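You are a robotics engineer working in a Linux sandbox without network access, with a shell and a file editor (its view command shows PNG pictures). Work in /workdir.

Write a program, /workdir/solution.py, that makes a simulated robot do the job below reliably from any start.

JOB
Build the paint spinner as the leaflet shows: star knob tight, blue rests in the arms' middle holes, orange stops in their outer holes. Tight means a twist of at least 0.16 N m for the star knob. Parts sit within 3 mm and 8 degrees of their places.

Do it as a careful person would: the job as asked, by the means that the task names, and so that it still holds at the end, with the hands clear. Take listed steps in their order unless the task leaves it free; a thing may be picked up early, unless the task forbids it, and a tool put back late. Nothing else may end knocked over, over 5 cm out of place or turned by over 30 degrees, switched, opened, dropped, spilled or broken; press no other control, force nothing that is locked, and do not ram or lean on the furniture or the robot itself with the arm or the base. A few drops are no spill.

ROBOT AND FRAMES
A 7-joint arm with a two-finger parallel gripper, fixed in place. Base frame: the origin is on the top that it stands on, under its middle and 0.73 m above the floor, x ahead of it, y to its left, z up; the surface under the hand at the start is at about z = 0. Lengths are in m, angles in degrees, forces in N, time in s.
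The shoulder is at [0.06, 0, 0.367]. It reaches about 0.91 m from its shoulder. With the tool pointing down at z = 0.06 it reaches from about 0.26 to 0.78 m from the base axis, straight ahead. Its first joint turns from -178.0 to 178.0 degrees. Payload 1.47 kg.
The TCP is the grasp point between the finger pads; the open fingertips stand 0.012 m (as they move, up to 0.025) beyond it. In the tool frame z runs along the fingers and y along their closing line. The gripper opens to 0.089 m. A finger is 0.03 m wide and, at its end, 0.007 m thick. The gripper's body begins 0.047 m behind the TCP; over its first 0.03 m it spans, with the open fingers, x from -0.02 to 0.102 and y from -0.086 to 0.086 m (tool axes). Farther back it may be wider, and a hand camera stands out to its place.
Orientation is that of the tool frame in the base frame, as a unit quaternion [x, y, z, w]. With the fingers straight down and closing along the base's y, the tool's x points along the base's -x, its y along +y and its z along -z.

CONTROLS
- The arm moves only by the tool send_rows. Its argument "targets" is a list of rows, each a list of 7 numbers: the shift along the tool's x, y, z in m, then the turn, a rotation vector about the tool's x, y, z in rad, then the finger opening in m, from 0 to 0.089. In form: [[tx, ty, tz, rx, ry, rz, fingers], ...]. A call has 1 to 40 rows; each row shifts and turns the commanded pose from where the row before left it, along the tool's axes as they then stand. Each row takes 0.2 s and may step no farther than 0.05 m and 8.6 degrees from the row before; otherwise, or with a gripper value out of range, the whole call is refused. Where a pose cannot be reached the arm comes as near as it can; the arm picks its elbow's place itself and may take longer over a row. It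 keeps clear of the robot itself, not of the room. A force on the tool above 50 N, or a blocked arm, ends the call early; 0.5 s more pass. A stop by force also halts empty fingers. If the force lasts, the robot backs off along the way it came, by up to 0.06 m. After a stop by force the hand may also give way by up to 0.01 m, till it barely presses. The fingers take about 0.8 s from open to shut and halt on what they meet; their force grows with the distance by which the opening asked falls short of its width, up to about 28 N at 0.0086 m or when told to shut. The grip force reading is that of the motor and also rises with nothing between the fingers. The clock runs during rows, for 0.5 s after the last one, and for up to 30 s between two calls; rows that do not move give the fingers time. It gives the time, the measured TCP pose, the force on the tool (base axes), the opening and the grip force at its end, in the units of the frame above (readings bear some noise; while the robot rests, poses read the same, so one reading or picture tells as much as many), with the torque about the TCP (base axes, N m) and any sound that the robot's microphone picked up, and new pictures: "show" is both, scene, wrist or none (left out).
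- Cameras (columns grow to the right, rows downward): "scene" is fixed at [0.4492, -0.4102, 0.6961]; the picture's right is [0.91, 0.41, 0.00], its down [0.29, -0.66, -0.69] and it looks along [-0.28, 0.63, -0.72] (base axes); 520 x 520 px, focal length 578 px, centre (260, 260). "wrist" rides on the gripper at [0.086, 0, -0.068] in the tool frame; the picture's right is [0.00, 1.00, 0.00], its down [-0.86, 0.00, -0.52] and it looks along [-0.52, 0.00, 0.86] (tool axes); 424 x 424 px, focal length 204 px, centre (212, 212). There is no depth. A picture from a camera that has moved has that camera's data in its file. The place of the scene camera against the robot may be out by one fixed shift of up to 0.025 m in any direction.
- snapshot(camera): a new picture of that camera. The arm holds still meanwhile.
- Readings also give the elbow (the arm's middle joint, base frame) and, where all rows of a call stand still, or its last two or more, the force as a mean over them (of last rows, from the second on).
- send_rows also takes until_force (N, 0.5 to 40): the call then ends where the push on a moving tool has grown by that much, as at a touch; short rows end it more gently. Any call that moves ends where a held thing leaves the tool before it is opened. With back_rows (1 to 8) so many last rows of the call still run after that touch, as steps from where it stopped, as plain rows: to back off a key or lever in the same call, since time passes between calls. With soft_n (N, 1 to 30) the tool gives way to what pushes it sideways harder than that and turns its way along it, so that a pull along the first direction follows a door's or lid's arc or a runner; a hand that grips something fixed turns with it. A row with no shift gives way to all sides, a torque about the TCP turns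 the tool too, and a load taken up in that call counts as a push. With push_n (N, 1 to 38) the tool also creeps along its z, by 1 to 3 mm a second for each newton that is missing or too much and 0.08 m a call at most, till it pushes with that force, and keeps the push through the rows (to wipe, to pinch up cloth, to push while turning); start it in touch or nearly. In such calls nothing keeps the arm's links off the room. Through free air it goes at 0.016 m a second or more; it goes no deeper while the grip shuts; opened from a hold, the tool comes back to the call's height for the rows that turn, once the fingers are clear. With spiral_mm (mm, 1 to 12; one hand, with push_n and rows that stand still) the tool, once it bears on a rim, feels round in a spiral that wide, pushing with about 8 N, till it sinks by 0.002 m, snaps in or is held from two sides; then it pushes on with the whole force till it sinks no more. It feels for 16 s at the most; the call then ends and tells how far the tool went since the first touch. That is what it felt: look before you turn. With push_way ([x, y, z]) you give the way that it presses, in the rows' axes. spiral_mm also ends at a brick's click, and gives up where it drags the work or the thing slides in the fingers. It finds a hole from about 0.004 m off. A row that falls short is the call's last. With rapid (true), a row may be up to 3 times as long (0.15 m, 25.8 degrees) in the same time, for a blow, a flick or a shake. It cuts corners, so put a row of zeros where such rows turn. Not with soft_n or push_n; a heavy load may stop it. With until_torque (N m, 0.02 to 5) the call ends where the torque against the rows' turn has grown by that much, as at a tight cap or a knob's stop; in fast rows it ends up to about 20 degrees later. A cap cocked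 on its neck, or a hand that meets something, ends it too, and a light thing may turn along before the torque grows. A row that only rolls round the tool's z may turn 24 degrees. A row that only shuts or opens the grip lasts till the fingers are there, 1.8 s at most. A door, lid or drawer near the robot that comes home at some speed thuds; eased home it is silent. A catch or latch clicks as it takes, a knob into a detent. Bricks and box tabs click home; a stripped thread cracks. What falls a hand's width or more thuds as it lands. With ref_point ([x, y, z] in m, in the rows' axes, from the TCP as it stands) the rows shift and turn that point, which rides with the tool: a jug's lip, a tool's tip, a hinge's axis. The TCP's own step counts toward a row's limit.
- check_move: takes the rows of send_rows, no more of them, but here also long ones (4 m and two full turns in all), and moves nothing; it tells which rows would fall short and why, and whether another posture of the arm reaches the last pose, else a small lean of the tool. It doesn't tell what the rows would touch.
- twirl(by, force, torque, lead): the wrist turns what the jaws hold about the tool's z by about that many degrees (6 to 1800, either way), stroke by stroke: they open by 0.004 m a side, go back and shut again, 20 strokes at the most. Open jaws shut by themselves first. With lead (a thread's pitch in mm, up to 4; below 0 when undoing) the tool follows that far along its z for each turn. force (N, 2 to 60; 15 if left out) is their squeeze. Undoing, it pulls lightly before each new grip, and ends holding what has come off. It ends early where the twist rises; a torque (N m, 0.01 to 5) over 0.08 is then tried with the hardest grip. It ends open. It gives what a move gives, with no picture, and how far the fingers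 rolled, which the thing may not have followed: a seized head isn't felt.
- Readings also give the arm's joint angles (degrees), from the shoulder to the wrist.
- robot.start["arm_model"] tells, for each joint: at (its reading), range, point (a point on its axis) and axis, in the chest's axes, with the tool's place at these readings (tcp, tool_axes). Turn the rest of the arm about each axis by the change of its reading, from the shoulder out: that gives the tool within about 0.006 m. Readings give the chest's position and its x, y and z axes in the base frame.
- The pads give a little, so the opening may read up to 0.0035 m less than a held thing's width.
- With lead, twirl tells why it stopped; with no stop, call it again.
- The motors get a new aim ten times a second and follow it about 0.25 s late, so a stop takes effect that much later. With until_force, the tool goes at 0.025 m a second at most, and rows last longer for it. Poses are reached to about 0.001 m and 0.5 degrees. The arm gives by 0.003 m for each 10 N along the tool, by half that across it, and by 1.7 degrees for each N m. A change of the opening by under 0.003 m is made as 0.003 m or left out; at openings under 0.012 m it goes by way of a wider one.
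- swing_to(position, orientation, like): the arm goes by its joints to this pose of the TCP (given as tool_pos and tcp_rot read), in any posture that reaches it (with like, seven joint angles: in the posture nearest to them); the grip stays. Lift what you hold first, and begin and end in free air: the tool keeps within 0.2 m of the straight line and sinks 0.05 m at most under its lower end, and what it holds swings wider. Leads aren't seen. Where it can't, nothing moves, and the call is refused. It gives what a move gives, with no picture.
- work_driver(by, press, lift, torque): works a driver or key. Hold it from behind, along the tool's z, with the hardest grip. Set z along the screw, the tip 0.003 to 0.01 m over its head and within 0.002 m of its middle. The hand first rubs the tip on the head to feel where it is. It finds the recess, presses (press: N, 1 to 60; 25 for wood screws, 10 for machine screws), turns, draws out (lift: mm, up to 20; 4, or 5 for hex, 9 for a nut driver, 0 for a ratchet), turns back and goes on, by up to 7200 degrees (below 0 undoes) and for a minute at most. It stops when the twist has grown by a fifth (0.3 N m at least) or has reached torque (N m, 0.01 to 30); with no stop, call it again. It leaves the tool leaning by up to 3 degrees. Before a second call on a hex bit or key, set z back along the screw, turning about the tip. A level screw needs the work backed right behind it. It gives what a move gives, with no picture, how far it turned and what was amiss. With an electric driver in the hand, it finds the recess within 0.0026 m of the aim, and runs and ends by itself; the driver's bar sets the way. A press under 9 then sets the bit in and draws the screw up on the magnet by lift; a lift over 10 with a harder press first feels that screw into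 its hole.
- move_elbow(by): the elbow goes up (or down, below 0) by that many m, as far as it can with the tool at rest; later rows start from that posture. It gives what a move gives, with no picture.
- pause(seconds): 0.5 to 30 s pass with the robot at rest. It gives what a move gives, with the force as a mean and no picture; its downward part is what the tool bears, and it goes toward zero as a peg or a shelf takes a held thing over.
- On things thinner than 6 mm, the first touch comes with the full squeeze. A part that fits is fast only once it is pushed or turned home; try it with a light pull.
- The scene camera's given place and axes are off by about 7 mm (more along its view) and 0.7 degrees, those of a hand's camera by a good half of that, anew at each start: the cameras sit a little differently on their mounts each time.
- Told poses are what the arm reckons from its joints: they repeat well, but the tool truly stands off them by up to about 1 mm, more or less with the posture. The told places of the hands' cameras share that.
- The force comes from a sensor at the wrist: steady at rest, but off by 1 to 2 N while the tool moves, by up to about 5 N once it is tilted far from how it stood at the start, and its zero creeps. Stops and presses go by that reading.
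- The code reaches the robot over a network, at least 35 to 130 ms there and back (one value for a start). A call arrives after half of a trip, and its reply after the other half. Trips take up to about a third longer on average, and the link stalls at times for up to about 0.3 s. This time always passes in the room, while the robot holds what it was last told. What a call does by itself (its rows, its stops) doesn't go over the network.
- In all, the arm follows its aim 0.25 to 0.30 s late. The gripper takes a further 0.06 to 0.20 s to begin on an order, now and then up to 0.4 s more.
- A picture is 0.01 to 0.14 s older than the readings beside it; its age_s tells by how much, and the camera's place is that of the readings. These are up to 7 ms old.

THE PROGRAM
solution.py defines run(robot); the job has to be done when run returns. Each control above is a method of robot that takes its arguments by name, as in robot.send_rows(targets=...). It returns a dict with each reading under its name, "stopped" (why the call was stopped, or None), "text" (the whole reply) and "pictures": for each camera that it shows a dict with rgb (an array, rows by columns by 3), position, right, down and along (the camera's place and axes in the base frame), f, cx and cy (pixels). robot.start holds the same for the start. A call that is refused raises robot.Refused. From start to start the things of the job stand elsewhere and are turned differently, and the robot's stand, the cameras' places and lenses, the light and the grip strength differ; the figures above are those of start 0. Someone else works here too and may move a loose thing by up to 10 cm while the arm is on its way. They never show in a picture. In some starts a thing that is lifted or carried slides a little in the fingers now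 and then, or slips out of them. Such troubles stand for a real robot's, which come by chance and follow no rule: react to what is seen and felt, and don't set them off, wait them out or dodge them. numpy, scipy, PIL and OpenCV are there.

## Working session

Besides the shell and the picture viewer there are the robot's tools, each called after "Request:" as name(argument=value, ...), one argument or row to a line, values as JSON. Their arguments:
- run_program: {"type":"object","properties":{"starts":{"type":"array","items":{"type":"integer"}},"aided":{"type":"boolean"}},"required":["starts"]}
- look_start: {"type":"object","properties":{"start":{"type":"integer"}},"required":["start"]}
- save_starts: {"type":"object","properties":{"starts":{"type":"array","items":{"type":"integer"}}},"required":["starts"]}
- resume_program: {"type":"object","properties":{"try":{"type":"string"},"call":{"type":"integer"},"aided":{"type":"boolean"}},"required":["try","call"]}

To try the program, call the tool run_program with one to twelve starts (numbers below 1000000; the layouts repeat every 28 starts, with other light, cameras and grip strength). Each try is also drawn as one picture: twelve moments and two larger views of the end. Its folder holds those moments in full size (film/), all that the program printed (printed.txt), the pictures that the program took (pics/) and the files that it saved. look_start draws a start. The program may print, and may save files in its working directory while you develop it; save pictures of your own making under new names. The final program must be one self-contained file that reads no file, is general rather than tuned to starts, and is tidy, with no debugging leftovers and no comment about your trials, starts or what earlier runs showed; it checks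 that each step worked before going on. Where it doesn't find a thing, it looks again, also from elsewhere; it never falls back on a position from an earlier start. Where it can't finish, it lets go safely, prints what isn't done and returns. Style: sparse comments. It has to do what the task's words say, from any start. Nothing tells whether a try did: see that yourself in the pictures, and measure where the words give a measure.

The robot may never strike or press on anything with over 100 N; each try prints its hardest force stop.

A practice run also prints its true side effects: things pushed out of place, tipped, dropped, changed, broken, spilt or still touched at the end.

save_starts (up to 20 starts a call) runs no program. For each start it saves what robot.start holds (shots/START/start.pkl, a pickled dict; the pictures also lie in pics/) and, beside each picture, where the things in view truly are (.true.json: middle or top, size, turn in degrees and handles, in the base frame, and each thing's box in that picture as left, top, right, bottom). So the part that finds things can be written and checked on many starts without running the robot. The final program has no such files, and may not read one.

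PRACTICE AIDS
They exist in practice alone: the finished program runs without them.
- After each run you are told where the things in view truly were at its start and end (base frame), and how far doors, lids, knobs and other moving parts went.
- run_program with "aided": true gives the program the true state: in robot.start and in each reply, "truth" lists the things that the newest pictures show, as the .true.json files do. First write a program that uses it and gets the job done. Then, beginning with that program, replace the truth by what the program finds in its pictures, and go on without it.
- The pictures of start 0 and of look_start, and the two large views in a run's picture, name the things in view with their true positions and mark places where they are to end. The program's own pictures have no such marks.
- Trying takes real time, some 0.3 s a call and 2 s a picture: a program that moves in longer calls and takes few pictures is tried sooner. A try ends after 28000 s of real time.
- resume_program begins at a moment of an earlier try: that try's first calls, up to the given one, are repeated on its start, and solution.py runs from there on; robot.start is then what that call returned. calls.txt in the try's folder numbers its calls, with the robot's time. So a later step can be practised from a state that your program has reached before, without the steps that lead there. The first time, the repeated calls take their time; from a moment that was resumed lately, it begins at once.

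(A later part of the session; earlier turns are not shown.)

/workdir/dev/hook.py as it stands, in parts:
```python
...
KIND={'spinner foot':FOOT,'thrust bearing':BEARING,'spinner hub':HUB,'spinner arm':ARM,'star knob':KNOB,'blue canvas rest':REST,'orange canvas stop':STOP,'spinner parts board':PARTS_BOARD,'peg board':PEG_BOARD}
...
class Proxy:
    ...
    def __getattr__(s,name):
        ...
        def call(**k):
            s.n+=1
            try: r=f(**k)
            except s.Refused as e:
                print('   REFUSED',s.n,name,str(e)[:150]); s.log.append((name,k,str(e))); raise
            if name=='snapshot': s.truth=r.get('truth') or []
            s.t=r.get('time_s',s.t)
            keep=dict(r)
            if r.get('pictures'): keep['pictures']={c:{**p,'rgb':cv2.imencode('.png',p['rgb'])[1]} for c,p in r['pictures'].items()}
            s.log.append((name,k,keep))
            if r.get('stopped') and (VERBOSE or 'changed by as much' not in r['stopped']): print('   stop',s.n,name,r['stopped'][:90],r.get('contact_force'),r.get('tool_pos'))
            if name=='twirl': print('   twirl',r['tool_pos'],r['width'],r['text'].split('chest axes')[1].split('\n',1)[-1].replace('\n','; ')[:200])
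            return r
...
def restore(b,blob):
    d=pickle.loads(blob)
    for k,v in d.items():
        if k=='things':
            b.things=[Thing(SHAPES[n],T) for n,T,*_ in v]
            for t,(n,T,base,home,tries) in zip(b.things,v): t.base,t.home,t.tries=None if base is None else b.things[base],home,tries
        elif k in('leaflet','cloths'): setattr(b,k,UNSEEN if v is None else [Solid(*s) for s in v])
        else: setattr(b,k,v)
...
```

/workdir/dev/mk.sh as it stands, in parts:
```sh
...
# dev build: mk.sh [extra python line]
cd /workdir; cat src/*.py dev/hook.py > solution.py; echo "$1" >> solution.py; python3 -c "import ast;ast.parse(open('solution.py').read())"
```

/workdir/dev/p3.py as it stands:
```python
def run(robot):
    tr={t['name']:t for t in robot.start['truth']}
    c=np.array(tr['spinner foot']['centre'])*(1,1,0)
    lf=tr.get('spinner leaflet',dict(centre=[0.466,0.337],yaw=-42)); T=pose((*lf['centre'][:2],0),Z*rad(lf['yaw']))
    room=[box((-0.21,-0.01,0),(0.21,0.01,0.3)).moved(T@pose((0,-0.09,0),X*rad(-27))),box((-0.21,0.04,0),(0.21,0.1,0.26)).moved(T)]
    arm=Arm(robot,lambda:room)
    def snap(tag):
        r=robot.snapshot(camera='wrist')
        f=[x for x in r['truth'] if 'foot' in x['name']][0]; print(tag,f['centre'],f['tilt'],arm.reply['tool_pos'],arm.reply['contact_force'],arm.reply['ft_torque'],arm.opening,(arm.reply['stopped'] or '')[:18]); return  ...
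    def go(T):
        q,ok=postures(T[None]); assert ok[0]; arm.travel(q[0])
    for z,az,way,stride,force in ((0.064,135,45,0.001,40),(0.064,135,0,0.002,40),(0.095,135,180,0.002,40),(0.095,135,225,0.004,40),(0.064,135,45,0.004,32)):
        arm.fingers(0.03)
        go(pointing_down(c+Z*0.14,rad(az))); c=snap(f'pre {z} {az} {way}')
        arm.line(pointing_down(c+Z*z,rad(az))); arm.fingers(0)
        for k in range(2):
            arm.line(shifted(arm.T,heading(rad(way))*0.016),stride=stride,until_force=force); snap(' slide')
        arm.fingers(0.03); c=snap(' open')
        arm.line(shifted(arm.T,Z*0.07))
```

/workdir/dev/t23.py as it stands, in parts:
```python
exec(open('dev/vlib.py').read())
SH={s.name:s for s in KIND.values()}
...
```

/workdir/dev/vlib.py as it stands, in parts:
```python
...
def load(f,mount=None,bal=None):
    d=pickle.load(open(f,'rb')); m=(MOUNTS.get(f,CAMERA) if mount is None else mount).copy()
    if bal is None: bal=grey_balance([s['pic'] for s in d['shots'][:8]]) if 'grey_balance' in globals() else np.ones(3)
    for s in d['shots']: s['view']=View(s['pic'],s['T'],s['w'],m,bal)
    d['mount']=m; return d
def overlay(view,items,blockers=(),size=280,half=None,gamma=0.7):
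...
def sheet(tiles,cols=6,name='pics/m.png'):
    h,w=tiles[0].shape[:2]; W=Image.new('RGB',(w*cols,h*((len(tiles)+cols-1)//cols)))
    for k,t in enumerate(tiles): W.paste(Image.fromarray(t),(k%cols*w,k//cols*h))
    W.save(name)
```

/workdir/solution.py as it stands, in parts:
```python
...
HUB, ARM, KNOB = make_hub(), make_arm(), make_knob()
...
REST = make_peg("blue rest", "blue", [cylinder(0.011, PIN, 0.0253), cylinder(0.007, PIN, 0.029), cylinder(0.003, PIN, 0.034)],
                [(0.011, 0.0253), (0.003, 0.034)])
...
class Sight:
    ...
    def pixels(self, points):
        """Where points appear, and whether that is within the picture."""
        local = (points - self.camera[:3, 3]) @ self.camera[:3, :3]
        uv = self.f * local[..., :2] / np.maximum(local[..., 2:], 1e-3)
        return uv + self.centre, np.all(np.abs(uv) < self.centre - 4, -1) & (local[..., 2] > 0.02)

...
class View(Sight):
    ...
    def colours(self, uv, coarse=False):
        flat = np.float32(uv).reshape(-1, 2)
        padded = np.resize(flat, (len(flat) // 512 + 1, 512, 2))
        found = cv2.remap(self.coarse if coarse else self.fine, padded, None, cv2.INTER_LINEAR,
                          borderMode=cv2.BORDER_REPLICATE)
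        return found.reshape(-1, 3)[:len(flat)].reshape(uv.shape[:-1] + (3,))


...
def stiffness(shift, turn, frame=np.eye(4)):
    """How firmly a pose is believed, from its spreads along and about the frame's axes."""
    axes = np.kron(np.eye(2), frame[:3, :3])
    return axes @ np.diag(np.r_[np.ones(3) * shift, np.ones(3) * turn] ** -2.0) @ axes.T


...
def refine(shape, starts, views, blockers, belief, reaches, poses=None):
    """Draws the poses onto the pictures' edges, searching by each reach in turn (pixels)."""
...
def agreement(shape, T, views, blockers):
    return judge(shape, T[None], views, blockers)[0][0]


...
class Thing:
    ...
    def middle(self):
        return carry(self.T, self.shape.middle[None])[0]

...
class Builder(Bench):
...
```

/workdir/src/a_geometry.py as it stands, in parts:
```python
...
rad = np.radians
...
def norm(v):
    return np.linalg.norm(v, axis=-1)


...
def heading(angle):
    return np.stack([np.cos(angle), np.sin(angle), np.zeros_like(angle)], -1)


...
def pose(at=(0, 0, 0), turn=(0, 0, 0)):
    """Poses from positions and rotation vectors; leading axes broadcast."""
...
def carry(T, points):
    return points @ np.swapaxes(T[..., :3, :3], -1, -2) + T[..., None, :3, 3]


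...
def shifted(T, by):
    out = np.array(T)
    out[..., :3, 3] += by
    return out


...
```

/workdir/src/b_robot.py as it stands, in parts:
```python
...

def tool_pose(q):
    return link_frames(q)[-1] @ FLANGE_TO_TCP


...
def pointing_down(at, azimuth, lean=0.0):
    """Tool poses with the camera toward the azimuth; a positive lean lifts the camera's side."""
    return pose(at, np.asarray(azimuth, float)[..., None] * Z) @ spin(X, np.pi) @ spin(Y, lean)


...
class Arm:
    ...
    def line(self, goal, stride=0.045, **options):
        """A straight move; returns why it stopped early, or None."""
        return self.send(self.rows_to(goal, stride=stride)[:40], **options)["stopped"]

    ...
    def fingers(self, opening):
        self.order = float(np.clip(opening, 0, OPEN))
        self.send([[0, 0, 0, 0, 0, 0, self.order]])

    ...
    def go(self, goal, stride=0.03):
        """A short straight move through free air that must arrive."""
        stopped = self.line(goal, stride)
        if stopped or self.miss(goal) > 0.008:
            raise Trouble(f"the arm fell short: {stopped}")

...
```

Request:
run_program(
  starts=[0,1],
  aided=true,
)

```text
start 0: the program ran to its end; ended at 873 s after 509 calls; force stops 0; side effects: none; picture: runs/016_start0/film.png
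truly, at the start (base frame, m): spinner foot middle [0.226, 0.184, 0.043], turned -45.0 degrees; spinner hub middle [0.124, 0.365, 0.024], turned 102.0 degrees; spinner arm middle [0.004, 0.406, 0.015], turned 56.0 degrees; spinner arm middle [0.05, 0.375, 0.015], turned 56.0 degrees; blue canvas rest middle [0.354, -0.089, 0.017], turned 137.0 degrees; blue canvas rest middle [0.33, 0.018, 0.027], turned -45.0 degrees; blue canvas rest middle [0.363, 0.052, 0.027], turned -45.0 degrees; blue canvas rest middle [0.482, 0.064, 0.017], turned -54.0 degrees; orange canvas stop middle [0.331, -0.051, 0.034], turned -45.0 degrees; orange canvas stop middle [0.365, -0.017, 0.034], turned -45.0 degrees; orange canvas stop middle [0.399, 0.017, 0.034], turned -45.0 degrees; orange canvas stop middle [0.445, 0.091, 0.024], turned -88.0 degrees; star knob middle [0.229, 0.385, 0.012], turned 83.0 degrees; peg board middle [0.364, 0.018, 0.011], turned -45.0 degrees; red tea towel middle [0.56, -0.097, 0.019], its own corners [[0.561, -0.046, 0.001], [0.475, -0.085, 0.024], [0.479, -0.14, 0.003], [0.655, -0.185, 0.001]], 33% lying open; spinner leaflet middle [0.433, 0.4, 0.133], turned -44.0 degrees
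truly, at the end (base frame, m): spinner foot middle [0.259, 0.217, 0.043], turned -31.0 degrees; spinner hub middle [0.259, 0.217, 0.052], turned 60.0 degrees; spinner arm middle [0.259, 0.217, 0.065], turned 60.0 degrees; spinner arm middle [0.259, 0.217, 0.065], turned -30.0 degrees; blue canvas rest middle [0.299, 0.286, 0.077], turned -130.0 degrees; blue canvas rest middle [0.19, 0.257, 0.077], turned 111.0 degrees; blue canvas rest middle [0.219, 0.148, 0.077], turned 27.0 degrees; blue canvas rest middle [0.328, 0.177, 0.077], turned -75.0 degrees; orange canvas stop middle [0.314, 0.312, 0.084], turned 14.0 degrees; orange canvas stop middle [0.354, 0.162, 0.084], turned -76.0 degrees; orange canvas stop middle [0.164, 0.272, 0.084], turned 99.0 degrees; orange canvas stop middle [0.204, 0.122, 0.084], turned -67.0 degrees; star knob middle [0.259, 0.217, 0.085], turned 19.0 degrees; spinner leaflet middle [0.433, 0.4, 0.133], turned -44.0 degrees; spinner parts board middle [0.06, 0.368, 0.004], turned -34.0 degrees; peg board middle [0.364, 0.018, 0.011], turned -45.0 degrees
 89.9|err [-0.5 -0.3  0.7] tilt 0/0 yaw 0.1
[495 854s cpu63]  lower True -1.2 [-0.4, 0.0, 1.2] [ 0. -0.  0.]
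[499 858s cpu63]  spinner 1 True err [-0.  -0.9  0.1] tilt 0/0|err [-0.3 -0.6  0.2] tilt 180/0 yaw -89.9|err [-0.2 -0.6  0.3] tilt 0/0 yaw -0.1
[499 858s cpu63]  seat orange stop -0.5 0.58 err [-0.1 -0.7 -0.1] tilt 0/0 true [204. 122.  84.]
[499 858s cpu63] MOUNTED orange stop
[503 862s cpu64]  spinner 2 True err [-0.3 -0.8  0.3] tilt 0/0|err [-0.2 -0.5  0.1] tilt 180/0 yaw 90.0|err [-0.1 -0.6  0.1] tilt 1/0 yaw 0.0
[507 868s cpu64]  spinner 4 True err [ 0.1 -1.   0.9] tilt 0/0|err [-0.1 -0.5  0.1] tilt 180/0 yaw 90.0|err [-0.  -0.6  0.3] tilt 0/0 yaw -0.1
[507 868s cpu64]  seat blue rest -0.0 0.53 err [-0.4 -0.3  0.4] tilt 0/0 true [299. 286.  77.]
[507 868s cpu64]  spinner 4 True err [ 0.1 -1.   0.9] tilt 0/0|err [-0.1 -0.5  0.1] tilt 180/0 yaw 90.0|err [-0.  -0.6  0.3] tilt 0/0 yaw -0.1
[507 868s cpu65]  seat blue rest 0.3 0.47 err [-0.2 -0.2  0.4] tilt 0/0 true [328. 177.  77.]
[507 868s cpu65]  spinner 4 True err [ 0.1 -1.   0.9] tilt 0/0|err [-0.1 -0.5  0.1] tilt 180/0 yaw 90.0|err [-0.  -0.6  0.3] tilt 0/0 yaw -0.1
[507 868s cpu65]  seat blue rest 0.5 0.54 err [ 0.  -0.7  0.7] tilt 0/0 true [190. 257.  77.]
[507 868s cpu65]  spinner 4 True err [ 0.1 -1.   0.9] tilt 0/0|err [-0.1 -0.5  0.1] tilt 180/0 yaw 90.0|err [-0.  -0.6  0.3] tilt 0/0 yaw -0.1
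[507 868s cpu65]  seat blue rest 0.4 0.47 err [-0.3 -0.3  0.5] tilt 0/0 true [219. 148.  77.]
[507 868s cpu65]  spinner 4 True err [ 0.1 -1.   0.9] tilt 0/0|err [-0.1 -0.5  0.1] tilt 180/0 yaw 90.0|err [-0.  -0.6  0.3] tilt 0/0 yaw -0.1
[507 868s cpu65]  seat orange stop -0.5 0.62 err [ 0.  -0.6 -0. ] tilt 0/0 true [314. 312.  84.]
[507 868s cpu66]  spinner 4 True err [ 0.1 -1.   0.9] tilt 0/0|err [-0.1 -0.5  0.1] tilt 180/0 yaw 90.0|err [-0.  -0.6  0.3] tilt 0/0 yaw -0.1
[507 868s cpu66]  seat orange stop -0.0 0.74 err [-0.1 -0.6  0.1] tilt 0/0 true [164. 272.  84.]
[507 868s cpu66]  spinner 4 True err [ 0.1 -1.   0.9] tilt 0/0|err [-0.1 -0.5  0.1] tilt 180/0 yaw 90.0|err [-0.  -0.6  0.3] tilt 0/0 yaw -0.1
[507 868s cpu66]  seat orange stop -0.0 0.57 err [-0.1 -0.7  0.1] tilt 0/0 true [204. 122.  84.]
[507 868s cpu66]  spinner 4 True err [ 0.1 -1.   0.9] tilt 0/0|err [-0.1 -0.5  0.1] tilt 180/0 yaw 90.0|err [-0.  -0.6  0.3] tilt 0/0 yaw -0.1
[507 868s cpu66]  seat orange stop -0.2 0.75 err [ 0.  -0.8 -0.1] tilt 0/0 true [354. 162.  84.]
The paint spinner is built.
[509 873s cpu66] END pictures 103

start 1: the program ran to its end; ended at 2346 s after 1593 calls; force stops 1, the hardest at 50 N; side effects: none; picture: runs/016_start1/film.png
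truly, at the start (base frame, m): spinner foot middle [0.226, 0.184, 0.043], turned -45.0 degrees; spinner hub middle [0.079, 0.328, 0.024], turned -41.0 degrees; spinner arm middle [-0.008, 0.416, 0.015], turned 49.0 degrees; spinner arm middle [0.035, 0.379, 0.015], turned 49.0 degrees; blue canvas rest middle [0.303, -0.011, 0.027], turned -44.0 degrees; blue canvas rest middle [0.336, 0.023, 0.027], turned -44.0 degrees; blue canvas rest middle [0.37, 0.058, 0.027], turned -44.0 degrees; blue canvas rest middle [0.383, 0.126, 0.017], turned -47.0 degrees; orange canvas stop middle [0.339, -0.046, 0.034], turned -44.0 degrees; orange canvas stop middle [0.372, -0.012, 0.034], turned -44.0 degrees; orange canvas stop middle [0.406, 0.023, 0.034], turned -44.0 degrees; orange canvas stop middle [0.439, 0.057, 0.034], turned -44.0 degrees; star knob middle [0.162, 0.409, 0.02], turned 4.0 degrees; red tea towel middle [0.56, -0.097, 0.019], its own corners [[0.561, -0.046, 0.001], [0.475, -0.085, 0.024], [0.479, -0.14, 0.003], [0.655, -0.185, 0.001]], 33% lying open; peg board middle [0.371, 0.023, 0.011], turned -44.0 degrees
truly, at the end (base frame, m): spinner foot middle [0.246, 0.222, 0.043], turned -45.0 degrees; spinner hub middle [0.246, 0.222, 0.052], turned -111.0 degrees; spinner arm middle [0.246, 0.222, 0.065], turned -112.0 degrees; spinner arm middle [0.246, 0.222, 0.065], turned -22.0 degrees; blue canvas rest middle [0.276, 0.296, 0.077], turned 33.0 degrees; blue canvas rest middle [0.32, 0.193, 0.077], turned -66.0 degrees; blue canvas rest middle [0.08, 0.421, 0.025], turned 40.0 degrees; blue canvas rest middle [0.172, 0.251, 0.077], turned 11.0 degrees; orange canvas stop middle [0.339, -0.046, 0.034], turned -44.0 degrees; orange canvas stop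 middle [0.372, -0.012, 0.034], turned -44.0 degrees; orange canvas stop middle [0.406, 0.023, 0.034], turned -44.0 degrees; orange canvas stop middle [0.439, 0.057, 0.034], turned -44.0 degrees; star knob middle [0.246, 0.222, 0.085], turned -24.0 degrees; spinner parts board middle [0.044, 0.372, 0.004], turned -41.0 degrees; yellow t-shirt middle [-0.054, 0.575, 0.031], its own corners (two of the hem, then the upper outer ends) [[-0.084, 0.589, 0.009], [-0.071, 0.566, 0.001], [-0.073, 0.472, 0.001], [-0.002, 0.664, 0.002]], the middle of its top edge [-0.011, 0.556, 0.002], 21% lying open; spinner leaflet middle [0.466, 0.337, 0.133], turned -42.0 degrees
 -0.8, 1.3] [0.3212, 0.192, 0.1313]
[1557 2302s cpu217]  lower False 31.0 [0.3, -0.8, 1.3] [-0.  0.  0.]
[1562 2307s cpu218]  in hand 0.21 err [-1.1 -0.2 -1.2] tilt 0/1 tool az -22 lean -1 side -0 grip [-0.6 -0.2 40.7] pitch -0.8 w 0.022
[1562 2307s cpu218]  spinner 1 True err [-0.6 -0.3 -0.3] tilt 0/0|err [-0.5 -0.3 -0.3] tilt 179/0 yaw 89.9|err [-0.7 -0.4 -0.2] tilt 3/0 yaw 0.1
   stop 1563 send_rows stopped in row 4: the force on the tool changed by as much as was asked; the commanded pos [-0.6, -0.5, 0.8] [0.3202, 0.1911, 0.1315]
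[1563 2309s cpu218]  lower False 31.1 [-0.6, -0.5, 0.8] [-1.7  0.7  0. ]
[1568 2313s cpu218]  in hand 0.22 err [ 0.   0.3 -1.2] tilt 0/1 tool az -22 lean -1 side 0 grip [-0.7 -0.3 40.8] pitch -0.9 w 0.022
[1568 2313s cpu218]  spinner 1 True err [ 0.  -0.6 -0.4] tilt 0/0|err [ 0.1 -0.6 -0.4] tilt 179/0 yaw -89.6|err [-0.2 -0.8 -0.2] tilt 3/0 yaw 0.4
   stop 1569 send_rows stopped in row 4: the force on the tool changed by as much as was asked; the commanded pos [0.3, -0.8, 0.8] [0.3221, 0.191, 0.1315]
[1569 2315s cpu218]  lower False 31.0 [0.3, -0.8, 0.8] [ 1.7 -0.7  0. ]
[1574 2320s cpu219]  in hand 0.21 err [-1.1  0.3 -1.2] tilt 0/1 tool az -22 lean -1 side 0 grip [-0.9 -0.4 41.1] pitch -0.9 w 0.022
[1574 2320s cpu219]  spinner 1 True err [-0.4 -0.6 -0.3] tilt 0/0|err [-0.3 -0.6 -0.3] tilt 179/0 yaw 89.3|err [-0.7 -0.7 -0.2] tilt 3/0 yaw -0.6
   stop 1575 send_rows stopped in row 4: the force on the tool changed by as much as was asked; the commanded pos [0.0, -0.8, 1.3] [0.3219, 0.1908, 0.1314]
[1575 2322s cpu219]  lower False 30.6 [0.0, -0.8, 1.3] [-0.7 -1.7  0. ]
[1580 2326s cpu219]  in hand 0.23 err [-1.8  0.  -1.5] tilt 0/1 tool az -22 lean -1 side 0 grip [-0.9 -0.3 41.2] pitch -1.0 w 0.022
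[1580 2326s cpu219]  spinner 1 True err [-0.9 -0.6 -0.2] tilt 0/0|err [-0.7 -0.4 -0.3] tilt 179/0 yaw 90.0|err [-0.9 -0.5 -0.1] tilt 3/0 yaw 0.3
   stop 1581 send_rows stopped in row 4: the force on the tool changed by as much as was asked; the commanded pos [0.4, -0.6, 0.7] [0.3219, 0.1917, 0.1314]
[1581 2328s cpu219]  lower False 30.5 [0.4, -0.6, 0.7] [0.7 1.7 0. ]
Trying again: the blue rest does not go in
   stop 1589 send_rows stopped in row 11: the force on the tool changed by as much as was asked; the commanded po [0.1, -0.1, 0.2] [0.0799, 0.4218, 0.048]
[1592 2345s cpu219]  put down tool az 90 lean -1 side 0 grip [-0.9 -0.3 41.2] pitch -1.0 w 0.0304
Not mounted: 2 blue rest, 4 orange stop.
[1593 2346s cpu220] END pictures 288
```

```bash
cd /workdir; sed 's/the force on the tool changed by as much as was asked; the commanded po.\? /F /; s/send_rows stopped in //' runs/016_start1/printed.txt | head -150 | cut -c1-190
```

```text
[15 15s cpu26] stock {} leaflet 3 cloths 6
[21 49s cpu27]  identify arm 3 0.58 err [ 0.4  0.2 -0.6] tilt 180/180 yaw 0.2 true [ 35. 379.  15.]
[27 59s cpu29]  identify arm 3 0.61 err [ 0.5 -0.  -1.6] tilt 0/0 yaw 0.4 true [ -8. 416.  15.]
[31 67s cpu30]  identify foot 2 0.52 err [ 0.2 -0.  -0.1] tilt 0/0 true [226. 184.  43.]
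[31 67s cpu34] camera [-0.4  1.7 -5.4] [0.2 0.6 0.2]
[35 77s cpu34]  spinner 2 True err [-0.1 -0.5 -0.1] tilt 0/0
[39 80s cpu34]  confirm err [-0.4 -0.7 -0.2] tilt 0/0 true [226. 184.  43.]
[45 90s cpu34]  grasp foot tool az -30 lean 0 side 0 grip [-0.4  0.  72. ] pitch 0.1 w 0.0116
   stop 47 row 7: the force on the tool passed its limit at 50 N (the readings are from af [0.5, 2.4, 0.5] [0.2263, 0.1861, 0.072]
[54 102s cpu35]  spinner 2 True err [-0.7  0.3 -0.2] tilt 0/0
[54 102s cpu35]  slid [23.  39.8  0. ] 70 err [-0.7  0.3 -0.2] tilt 0/0 true [227. 186.  43.]
[58 107s cpu35]  spinner 2 True err [-0.7  0.3 -0.3] tilt 0/0
[62 110s cpu35]  confirm err [-1.1  0.1 -0.2] tilt 0/0 true [227. 186.  43.]
[70 122s cpu35]  grasp foot tool az -30 lean -0 side -0 grip [ 0.9  0.  72. ] pitch 0.1 w 0.0116
[79 138s cpu36]  spinner 2 True err [ 0.  -0.7 -0.5] tilt 0/0
[79 138s cpu36]  slid [23.  39.8  0. ] 70 err [ 0.  -0.7 -0.5] tilt 0/0 true [246. 222.  43.]
[83 143s cpu36]  identify bearing 2 0.52 err [ 0.3 -0.  -0.5] tilt 0/0 true [ 29. 265.  13.]
[87 146s cpu37]  confirm err [ 0.6  0.  -0.7] tilt 0/0 true [ 29. 265.  13.]
[92 154s cpu37]  grasp bearing tool az 90 lean -0 side 0 grip [ 0.3  0.  26.1] pitch 0.0 w 0.0332
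[98 160s cpu37]  in hand 0.65 err [-0.2  0.1 -0.2] tilt 0/0 tool az 35 lean 0 side 0 grip [ 0.3 -0.1 26. ] pitch 0.3 w 0.0332
[98 160s cpu37]  spinner 1 True err [ 0.4 -0.8 -0.2] tilt 0/0
   stop 103 row 14: F [0.0, 0.5, -0.3] [0.2465, 0.2216, 0.0977]
[107 175s cpu37]  lower True -0.0 [0.0, 0.2, 0.0] [ 0. -0.  0.]
[114 185s cpu37]  spinner 2 True err [ 0.  -0.7 -0.3] tilt 0/0
[114 185s cpu37]  spinner 2 True err [ 0.  -0.7 -0.3] tilt 0/0
[114 185s cpu37]  seat bearing -0.3 0.63 err [-0.8 -0.6 -0.6] tilt 0/0 true [247. 222.  31.]
[114 185s cpu37] MOUNTED bearing
[119 192s cpu39]  identify hub 2 0.12 err [25.7 14.   2.3] tilt 85/0 yaw -44.1 true [ 53. 312.  24.]
Trying again: the hub is not where it was
[133 205s cpu41]  spinner 7 True err [0.2 0.  0.1] tilt 0/0
[133 205s cpu64] stock {} leaflet 3 cloths 7
   REFUSED 134 swing_to it found no way there; nothing moved
[138 237s cpu65]  identify hub 2 0.46 err [ 0.5 -0.2 -0.2] tilt 0/0 yaw -0.1 true [ 53. 312.  24.]
[140 244s cpu67]  identify hub 3 0.44 err [ 0.3 -0.5 -0.4] tilt 0/0 yaw -0.1 true [ 53. 312.  24.]
[144 249s cpu67]  confirm err [0.1 0.4 0.6] tilt 0/0 yaw -0.2 true [ 53. 312.  24.]
[152 259s cpu67]  grasp hub tool az 111 lean -0 side 0 grip [ 0.   0.  25.4] pitch 0.0 w 0.056
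[158 266s cpu67]  in hand 0.60 err [1.  0.9 1.1] tilt 1/0 yaw 0.5 tool az 35 lean 0 side -0 grip [ 0.9 -0.  25.2] pitch -0.4 w 0.056
[158 266s cpu67]  spinner 1 True err [ 0.4 -1.  -0.4] tilt 0/0
   stop 164 row 13: F [1.5, 1.2, 0.1] [0.2465, 0.2213, 0.0971]
   stop 168 row 4: F [2.9, 0.9, 0.2] [0.2469, 0.2212, 0.0627]
[168 281s cpu67]  lower True 1.9 [2.9, 0.9, 0.2] [ 0. -0.  0.]
[175 290s cpu68]  spinner 2 True err [-0.1 -0.6 -0.3] tilt 0/0
[175 290s cpu68]  spinner 2 True err [-0.1 -0.6 -0.3] tilt 0/0
[175 290s cpu68]  seat hub 0.6 0.50 err [-0.1 -0.6 -0.2] tilt 0/0 yaw 0.2 true [246. 222.  52.]
[175 290s cpu68] MOUNTED hub
[179 297s cpu69]  identify arm 2 0.66 err [ 0.6 -0.4 -0.5] tilt 0/0 yaw 0.3 true [ -8. 416.  15.]
[183 302s cpu69]  confirm err [ 0.8 -0.6 -0.4] tilt 0/0 yaw 0.4 true [ -8. 416.  15.]
[191 312s cpu69]  grasp arm tool az -131 lean 0 side -0 grip [-44.3   0.   26.9] pitch -0.0 w 0.028
[197 320s cpu70]  in hand 0.60 err [-0.1  0.6  0.2] tilt 0/0 yaw 0.0 tool az 64 lean -0 side 0 grip [-44.   -0.2  27.1] pitch -0.2 w 0.028
[197 320s cpu70]  spinner 1 True err [ 0.1 -1.2 -0.1] tilt 0/0|err [ 0.1 -1.2 -0.1] tilt 0/0 yaw 0.2
   stop 205 row 3: F [-0.1, 0.6, 0.2] [0.2658, 0.2608, 0.0847]
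[205 332s cpu70]  lower True -0.2 [-0.1, 0.6, 0.2] [ 0. -0.  0.]
[212 341s cpu70]  spinner 2 True err [ 0.3 -0.1 -0.4] tilt 0/0|err [-0.1  0.  -0.7] tilt 0/0 yaw 0.1
[212 341s cpu70]  spinner 2 True err [ 0.3 -0.1 -0.4] tilt 0/0|err [-0.2 -0.  -0.8] tilt 1/0 yaw 0.1
[212 341s cpu70]  seat arm -0.1 0.62 err [-0.6 -0.1 -0.5] tilt 0/0 yaw -0.0 true [247. 222.  65.]
[212 341s cpu70] MOUNTED arm
[216 348s cpu71]  identify arm 2 0.64 err [ 0.1 -0.9 -0.9] tilt 180/180 yaw 0.2 true [ 35. 379.  15.]
[220 351s cpu71]  confirm err [-0.  -0.3 -0.1] tilt 180/180 yaw 0.5 true [ 35. 379.  15.]
[228 362s cpu71]  grasp arm tool az 50 lean -0 side 0 grip [44.5  0.  12.7] pitch 180.0 w 0.028
[234 368s cpu72]  in hand 0.63 err [0.4 0.1 0.1] tilt 180/180 yaw -0.1 tool az -26 lean 0 side 0 grip [44.9 -0.1 12.6] pitch 179.8 w 0.028
[234 368s cpu72]  spinner 1 True err [ 0.4 -0.7 -0.1] tilt 0/0|err [-0.3 -0.3  0.1] tilt 0/0 yaw 0.1
   stop 242 row 4: F [0.6, 1.1, 0.6] [0.2056, 0.2406, 0.0847]
[242 381s cpu72]  lower True 0.1 [0.6, 1.1, 0.6] [-0.  0.  0.]
[249 389s cpu72]  spinner 2 True err [ 0.2 -0.9 -0.3] tilt 0/0|err [-0.  -0.6 -0.1] tilt 1/0 yaw -0.1
[249 389s cpu73]  spinner 2 True err [ 0.2 -0.9 -0.2] tilt 0/0|err [-0.  -0.6 -0.1] tilt 1/0 yaw -0.1
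[249 389s cpu73]  seat arm -0.1 0.58 err [-0.2 -0.6 -0.3] tilt 180/0 yaw -89.5 true [246. 222.  65.]
[249 389s cpu73] MOUNTED arm
[253 395s cpu74]  identify star knob 2 0.51 err [-0.1 -0.8 -0.1] tilt 0/0 true [162. 409.  20.]
[257 399s cpu74]  confirm err [-0.  -0.6 -0.4] tilt 0/0 true [162. 409.  20.]
[265 409s cpu74]  grasp star knob tool az 79 lean 0 side -0 grip [-0.5 -0.  34.9] pitch -0.0 w 0.0336
[271 416s cpu74]  in hand 0.24 err [ 0.2 -0.4 -0.6] tilt 2/0 tool az 49 lean -0 side -0 grip [ 0.2 -0.  35.1] pitch -1.1 w 0.0336
[271 416s cpu74]  spinner 1 True err [ 0.3 -1.  -0.2] tilt 0/0|err [-0.  -0.7 -0. ] tilt 179/0 yaw -89.6|err [-0.1 -0.6  0. ] tilt 2/0 yaw -0.3
   stop 277 row 11: F [1.2, -1.1, 1.0] [0.2458, 0.2215, 0.1152]
[277 424s cpu74]  lower True 7.3 [1.2, -1.1, 1.0] [ 0. -0.  0.]
   twirl [0.2465, 0.2219, 0.1125] 0.0504 stops so far: 1, the hardest at 50 N; fingers rolled: 720.0; strokes: 6
   twirl [0.2462, 0.222, 0.1103] 0.0504 stops so far: 1, the hardest at 50 N; fingers rolled: 720.0; strokes: 6
   stop 280 twirl the twist at the wrist rose to the torque asked for [0.0, 0.5, 0.1] [0.2464, 0.2218, 0.1071]
   twirl [0.2464, 0.2218, 0.1071] 0.0504 stops so far: 1, the hardest at 50 N; fingers rolled: 692.0; strokes: 7; stopped: the twist at the wrist rose to the torque asked for
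[287 600s cpu75]  spinner 2 True err [-0.2 -0.6 -0.3] tilt 0/0|err [-0.4 -0.7 -0.7] tilt 180/0 yaw -89.5|err [-0.2 -0.6 -0.1] tilt 1/0 yaw -0.2
[287 600s cpu75]  spinner 2 True err [-0.3 -0.6 -0.3] tilt 0/0|err [-0.4 -0.7 -0.7] tilt 180/0 yaw -89.5|err [-0.2 -0.6 -0.1] tilt 1/0 yaw -0.2
[287 600s cpu75]  seat star knob -0.2 0.49 err [ 0.  -0.6 -0.4] tilt 0/0 true [246. 222.  85.]
[287 600s cpu75] MOUNTED star knob
[291 606s cpu76]  identify blue rest 2 0.41 err [-0.9 -0.3 -0.3] tilt 0/0 true [303. -11.  27.]
[293 610s cpu76]  identify blue rest 3 0.43 err [-0.7 -0.3  0. ] tilt 0/0 true [303. -11.  27.]
[298 618s cpu77]  confirm err [-0.6 -0.3 -0.2] tilt 0/0 true [303. -11.  27.]
[303 625s cpu77]  grasp blue rest tool az -9 lean 0 side -0 grip [-0.3  0.  40. ] pitch -0.0 w 0.022
[309 632s cpu77]  in hand 0.29 err [ 0.1 -0.5 -0.1] tilt 1/0 tool az 64 lean 0 side -0 grip [-0.2 -0.1 40. ] pitch -0.4 w 0.022
[309 632s cpu77]  spinner 1 True err [-0.  -1.9 -0.1] tilt 0/0|err [-0.1 -1.4 -0.4] tilt 179/0 yaw -89.8|err [-0.  -1.  -0.1] tilt 0/0 yaw -0.3
[315 641s cpu77]  lower True -0.7 [0.2, 0.3, 0.6] [ 0. -0.  0.]
[319 645s cpu77]  spinner 1 True err [ 0.1 -2.  -0.1] tilt 0/0|err [ 0.1 -0.6 -0.4] tilt 178/0 yaw -89.8|err [-0.  -0.7 -0.1] tilt 0/0 yaw -0.1
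[319 645s cpu77]  seat blue rest 0.2 0.34 err [ 0.3 -1.1 -0.3] tilt 0/0 true [281. 293.  77.]
[319 645s cpu77] MOUNTED blue rest
[323 651s cpu78]  identify blue rest 2 0.31 err [ 0.  -0.3 -0.1] tilt 0/0 true [336.  23.  27.]
[325 656s cpu78]  identify blue rest 3 0.37 err [-0.1 -0.3 -0.3] tilt 0/0 true [336.  23.  27.]
[327 658s cpu79]  identify blue rest 3 0.37 err [-0.1 -0.3 -0.4] tilt 0/0 true [336.  23.  27.]
[331 662s cpu79]  confirm err [-0.1  0.  -0.4] tilt 0/0 true [336.  23.  27.]
[335 668s cpu79]  grasp blue rest tool az -6 lean 0 side 0 grip [-0.2 -0.  40.4] pitch 0.0 w 0.022
[341 675s cpu80]  in hand 0.23 err [-0.7 -0.3 -1.5] tilt 0/0 tool az -26 lean 0 side -0 grip [-0.5 -0.1 40.5] pitch -0.3 w 0.022
[341 675s cpu80]  spinner 1 True err [-0.6 -0.7 -0.2] tilt 0/0|err [-0.5  0.1 -0.5] tilt 178/0 yaw -89.8|err [-0.5  0.1 -0.4] tilt 2/0 yaw 0.4
[347 684s cpu80]  lower True -0.5 [0.0, 0.4, 0.5] [-0.  0.  0.]
[351 687s cpu80]  spinner 1 True err [-0.7 -0.8 -0.2] tilt 0/0|err [-0.6 -0.1 -0.3] tilt 179/0 yaw -89.8|err [-0.8 -0.1 -0.3] tilt 3/0 yaw 0.2
[351 687s cpu80]  seat blue rest None 0.21 err [-0.2 -0.5 -0.8] tilt 0/0 true [318. 187.  77.]
[355 693s cpu80]  spinner 2 True err [ 0.5 -0.4  0.1] tilt 0/0|err [0.1 0.6 0.2] tilt 180/0 yaw -89.8|err [0.1 0.3 0. ] tilt 3/0 yaw 0.0
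[355 693s cpu81]  spinner 2 True err [ 0.5 -0.3  0.1] tilt 0/0|err [0.1 0.6 0.2] tilt 180/0 yaw -89.8|err [0.1 0.3 0. ] tilt 2/0 yaw 0.0
[355 693s cpu81]  seat blue rest None 0.22 err [-0.2 -0.5 -0.8] tilt 0/0 true [318. 187.  77.]
Trying again: the blue rest does not sit in its place
[371 710s cpu84]  spinner 8 True err [ 2.1 -1.4 -0.1] tilt 0/0|err [ 1.6 -0.5  0.1] tilt 179/0 yaw -89.7|err [ 1.2 -0.3  0.2] tilt 2/0 yaw 0.4
[371 710s cpu94] stock {'blue r': 3, 'orange': 3} leaflet 3 cloths 7
[375 732s cpu95]  identify blue rest 2 0.01 err [-19.8  -8.4 -24.3] tilt 0/0 true [318. 187.  77.]
Trying again: the blue rest is not where it was
[389 746s cpu99]  spinner 7 True err [ 0.3 -0.5  0.1] tilt 0/0|err [-0.1  0.5  0.2] tilt 179/0 yaw -89.7|err [-0.1  0.3  0.3] tilt 3/0 yaw 0.0
[389 746s cpu110] stock {'blue r': 3} leaflet 3 cloths 6
[393 768s cpu111]  identify blue rest 2 0.31 err [-0.5 -0.8 -0.2] tilt 0/0 true [370.  58.  27.]
[395 774s cpu112]  identify blue rest 3 0.35 err [-0.6 -0.8 -0.3] tilt 0/0 true [370.  58.  27.]
[397 776s cpu112]  identify blue rest 3 0.37 err [-0.7 -0.7 -0.1] tilt 0/0 true [370.  58.  27.]
[401 780s cpu113]  confirm err [-0.5 -0.7 -0.3] tilt 0/0 true [370.  58.  27.]
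[409 790s cpu113]  grasp blue rest tool az -2 lean 0 side 0 grip [ 0.7  0.  40. ] pitch 0.0 w 0.022
[415 796s cpu113]  in hand 0.21 err [-0.2 -0.3 -0.2] tilt 0/0 tool az -26 lean -0 side 0 grip [ 0.1 -0.1 40. ] pitch -0.2 w 0.022
[415 796s cpu113]  spinner 1 True err [-0.6 -0.7 -0.2] tilt 0/0|err [-0.5  0.2 -0.3] tilt 179/0 yaw -89.8|err [-0.6  0.3 -0. ] tilt 3/0 yaw 0.4
   stop 416 row 4: F [0.5, 0.0, 1.0] [0.3177, 0.1872, 0.1312]
[416 798s cpu113]  lower False 31.4 [0.5, 0.0, 1.0] [-0.  0.  0.]
[421 803s cpu113]  in hand 0.21 err [-1.1 -0.1 -0.3] tilt 0/1 tool az -26 lean -1 side 0 grip [ 0.  -0.2 40.2] pitch -0.4 w 0.022
[421 803s cpu113]  spinner 1 True err [-0.7 -0.7 -0.2] tilt 0/0|err [-0.5 -0.7 -0.3] tilt 179/0 yaw -89.8|err [-0.8 -0.8 -0. ] tilt 3/0 yaw 0.2
   stop 422 row 4: F [0.7, 0.3, 1.8] [0.3188, 0.1867, 0.131]
[422 804s cpu113]  lower False 31.0 [0.7, 0.3, 1.8] [-0.  0.  0.]
[427 809s cpu113]  in hand 0.23 err [-1.4  0.  -0.3] tilt 0/0 tool az -26 lean -0 side 0 grip [-0.2 -0.3 40.4] pitch -0.4 w 0.022
[427 809s cpu113]  spinner 1 True err [-0.7 -0.7 -0.2] tilt 0/0|err [-0.6 -0.7 -0.2] tilt 179/0 yaw -89.7|err [-1.  -0.9  0.2] tilt 3/0 yaw 0.1
   stop 428 row 4: F [0.7, 0.2, 1.5] [0.3183, 0.1876, 0.1311]
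[428 810s cpu113]  lower False 30.8 [0.7, 0.2, 1.5] [-1.6  0.8  0. ]
[433 815s cpu114]  in hand 0.22 err [-0.6 -0.1 -0.6] tilt 0/0 tool az -26 lean -0 side 0 grip [-0.3 -0.3 40.6] pitch -0.5 w 0.022
[433 815s cpu114]  spinner 1 True err [-0.8 -0.8 -0.1] tilt 0/0|err [-0.6 -0.7 -0.3] tilt 179/0 yaw 89.8|err [-1.1 -0.8  0. ] tilt 3/0 yaw -0.4
   stop 434 row 4: F [0.9, 0.3, 1.8] [0.3196, 0.1876, 0.1311]
[434 817s cpu114]  lower False 30.6 [0.9, 0.3, 1.8] [ 1.6 -0.8  0. ]
[439 821s cpu114]  in hand 0.23 err [-1.5 -0.1 -1.4] tilt 0/1 tool az -25 lean -0 side 0 grip [-0.5 -0.2 40.8] pitch -0.3 w 0.022
[439 821s cpu114]  spinner 1 True err [-0.6 -0.9 -0.2] tilt 0/0|err [-0.3 -0.7 -0.4] tilt 179/0 yaw -89.3|err [-0.7 -0.7 -0.1] tilt 3/0 yaw 0.7
   stop 440 row 4: F [0.7, -0.1, 1.1] [0.3186, 0.1868, 0.1309]
[440 823s cpu114]  lower False 30.4 [0.7, -0.1, 1.1] [-0.8 -1.6  0. ]
[445 828s cpu114]  in hand 0.23 err [-0.7 -0.1 -1. ] tilt 0/1 tool az -26 lean -0 side 0 grip [-0.7 -0.3 40.9] pitch -0.2 w 0.022
[445 828s cpu115]  spinner 1 True err [-0.5 -0.8 -0.2] tilt 0/0|err [-0.4 -0.7 -0.3] tilt 179/0 yaw 89.8|err [-0.7 -0.8 -0. ] tilt 3/0 yaw -0.3
   stop 446 row 4: F [0.9, 0.3, 1.2] [0.3209, 0.1876, 0.1309]
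[446 830s cpu115]  lower False 30.2 [0.9, 0.3, 1.2] [0.8 1.6 0. ]
Trying again: the blue rest does not go in
   stop 454 row 10: F [0.2, -0.2, 0.7] [0.0203, 0.361, 0.0478]
[457 846s cpu115]  put down tool az 90 lean -0 side 0 grip [-0.7 -0.3 40.9] pitch -0.2 w 0.0296
[463 854s cpu115]  identify blue rest 2 0.43 err [-0.2 -0.4  0.3] tilt 0/0 true [383. 126.  17.]
[466 861s cpu116]  identify blue rest 3 0.36 err [-0.2 -0.5  0.1] tilt 0/0 true [383. 126.  17.]
[468 862s cpu117]  identify blue rest 3 0.41 err [-0.2 -0.8 -0.1] tilt 0/0 true [383. 126.  17.]
[472 866s cpu117]  confirm err [-0.1 -0.8 -0.2] tilt 0/0 true [383. 126.  17.]
[478 874s cpu117]  grasp blue rest tool az -41 lean -0 side 0 grip [-0.1 -0.  40.1] pitch 0.0 w 0.0216
[485 881s cpu117]  in hand 0.20 err [-0.5 -1.   0.1] tilt 0/1 tool az -26 lean -0 side -0 grip [-0.2 -0.1 40.3] pitch -0.3 w 0.0216
```

```bash
cd /workdir && ls -la --time-style=full-iso runs/016_start0/ runs/016_start1/ | awk '{print $7,$9,$5}'; cat > dev/rlib.py <<'E'
exec(open('dev/vlib.py').read())
_tp=true_pose
exec(compile(open('dev/hook.py').read(),'dev/hook.py','exec'))
class Rec:
    def __init__(s,name):
        d=pickle.load(open(f'runs/{name}/rec.pkl','rb')); s.log,s.states,s.start=d['log'],d['states'],d['start']
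    def reply(s,n):
        r=s.log[n-1][2]
        if isinstance(r,dict) and r.get('pictures'): r={**r,'pictures':{c:{**p,'rgb':cv2.imdecode(p['rgb'],1)} for c,p in r['pictures'].items()}}
        return r
    def last(s,n): return ([s.start]+[r for _,_,r in s.log[:n] if isinstance(r,dict) and 'tool_pos' in r])[-1]
    def snaps(s,a=0,b=None): return [i+1 for i,(n,_,_) in enumerate(s.log) if n=='snapshot' and a<=i+1<=(b or 1e9)]
    def bench(s,n):
        """builder in the state of the last step at or before call n, with a robot that replays from there"""
        k=max(k for k in s.states if k<=n); rec=s
        class Robot:
            class Refused(Exception): pass
            start={**s.last(k),'pictures':s.start['pictures']}; n=k
            def __getattr__(r,name):
                def call(**kw):
                    r.n+=1
                    if r.n>len(rec.log) or rec.log[r.n-1][0]!=name: print('diverged',r.n,name); raise KeyboardInterrupt
                    if isinstance(rec.log[r.n-1][2],str): raise r.Refused(rec.log[r.n-1][2])
                    return rec.reply(r.n)
                return call
        p=Proxy(Robot()); p.n=k; b=Builder(p); restore(b,s.states[k]); return b
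    def view(s,n,b):
        l=s.last(n); return View(s.reply(n)['pictures']['wrist'],pose(l['tool_pos'],Rotation.from_quat(l['tcp_rot']).as_rotvec()),l['width'],b.mount,b.balance)
    def truth(s,n,shape,near):
        return _tp(min((t for t in s.log[n-1][2]['truth'] if KIND.get(t['name']) is shape),key=lambda t:norm(np.array(t['centre'])-near)))
E
cat > dev/t24.py <<'E'
exec(open('dev/rlib.py').read())
r=Rec('016_start1'); b=r.bench(323); print(b.balance); tiles=[]
for n,sh,near in [(n,REST,(.336,.023,.027)) for n in (321,323,325,331)]+[(n,REST,(.318,.187,.09)) for n in (341,351,353,355)]+[(271,KNOB,(.25,.22,.12)),(285,KNOB,(.25,.22,.12))]:
    if n not in r.snaps(): print('no',n,r.snaps(n-3,n+3)); continue
    v=r.view(n,b); T=r.truth(n,sh,near); T=refine(sh,T[None],[v],[],stiffness(.001,.02),(3,2,2))[0]
    tiles.append(overlay(v,[(sh,T)],size=300)); print(n,agreement(sh,T,[v],[]),v.colours(v.pixels(carry(T,sh.middle[None]))[0]))
tiles+= [cv2.resize(r.reply(n)['pictures']['wrist']['rgb'],(300,300)) for n in (341,353)]
sheet(tiles,4)
E
export OMP_NUM_THREADS=1 OPENBLAS_NUM_THREADS=1; python3 dev/t24.py
python3 - <<'E'
s=open('/workdir/dev/p3.py').read()
a=s.index("    for z,az,way")
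s=s[:a]+'''    def snap(tag):
        r=robot.snapshot(camera='wrist'); f=[x for x in r['truth'] if 'foot' in x['name']][0]; return np.array(f['centre'])*(1,1,0)
    for z,opening,stride in ((0.097,0,0.002),(0.064,0.017,0.002),(0.097,0,0.004),(0.06,0.017,0.004)):
      for way in (45,225):
        arm.fingers(0.03); c0=c
        go(pointing_down(c+Z*0.14,rad(135)))
        arm.line(pointing_down(c+Z*z,rad(135))); arm.fingers(opening)
        st=arm.line(shifted(arm.T,heading(rad(way))*0.04),stride=stride,until_force=17); r=arm.reply
        arm.fingers(0.03); c=snap(' open'); print(z,opening,stride,way,np.round((c-c0)*1000),r['contact_force'],r['tool_pos'][2],(st or '')[:45])
        arm.line(shifted(arm.T,Z*0.07))
'''
open('/workdir/dev/p3.py','w').write(s)
E
cat src/a_geometry.py src/b_robot.py dev/p3.py > solution.py
```

```text
  
  
07:45:17.585510806 . 4096
07:31:18.489480138 .. 4096
00:00:00.000000000 calls.txt 10812
07:45:17.541510805 film 4096
00:00:00.000000000 film.png 1214511
07:44:52.106193438 pics 12288
07:44:57.637510077 printed.txt 16913
07:44:57.633510077 rec.pkl 30184149
07:31:18.492764903 solution.py 95815
  
  
  
08:13:41.249573074 . 4096
07:31:18.489480138 .. 4096
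00:00:00.000000000 calls.txt 35807
08:13:41.133573070 film 4096
00:00:00.000000000 film.png 1183559
08:12:27.541336006 pics 20480
08:12:51.153571243 printed.txt 61677
08:12:51.145571243 rec.pkl 78893073
07:31:18.487672903 solution.py 95815
[1. 1. 1.]
321 0.32677703989521834 [[28.9 38.5 60.6]]
323 0.2766791636224996 [[31.  50.6 81.9]]
325 0.4331167294439081 [[ 44.4  86.2 155. ]]
331 0.29644947062077254 [[26.9 38.5 62.8]]
341 0.22531918040144439 [[11.7 21.3 38.1]]
351 0.2218473129480198 [[34.8 53.1 83.3]]
353 0.2699145595862144 [[34.8 51.8 82.6]]
355 0.20381277562214456 [[29.5 43.8 68.4]]
271 0.40530661118140937 [[17.9 15.6 12.2]]
285 0.43697449387227355 [[22.7 18.9 17. ]]
```

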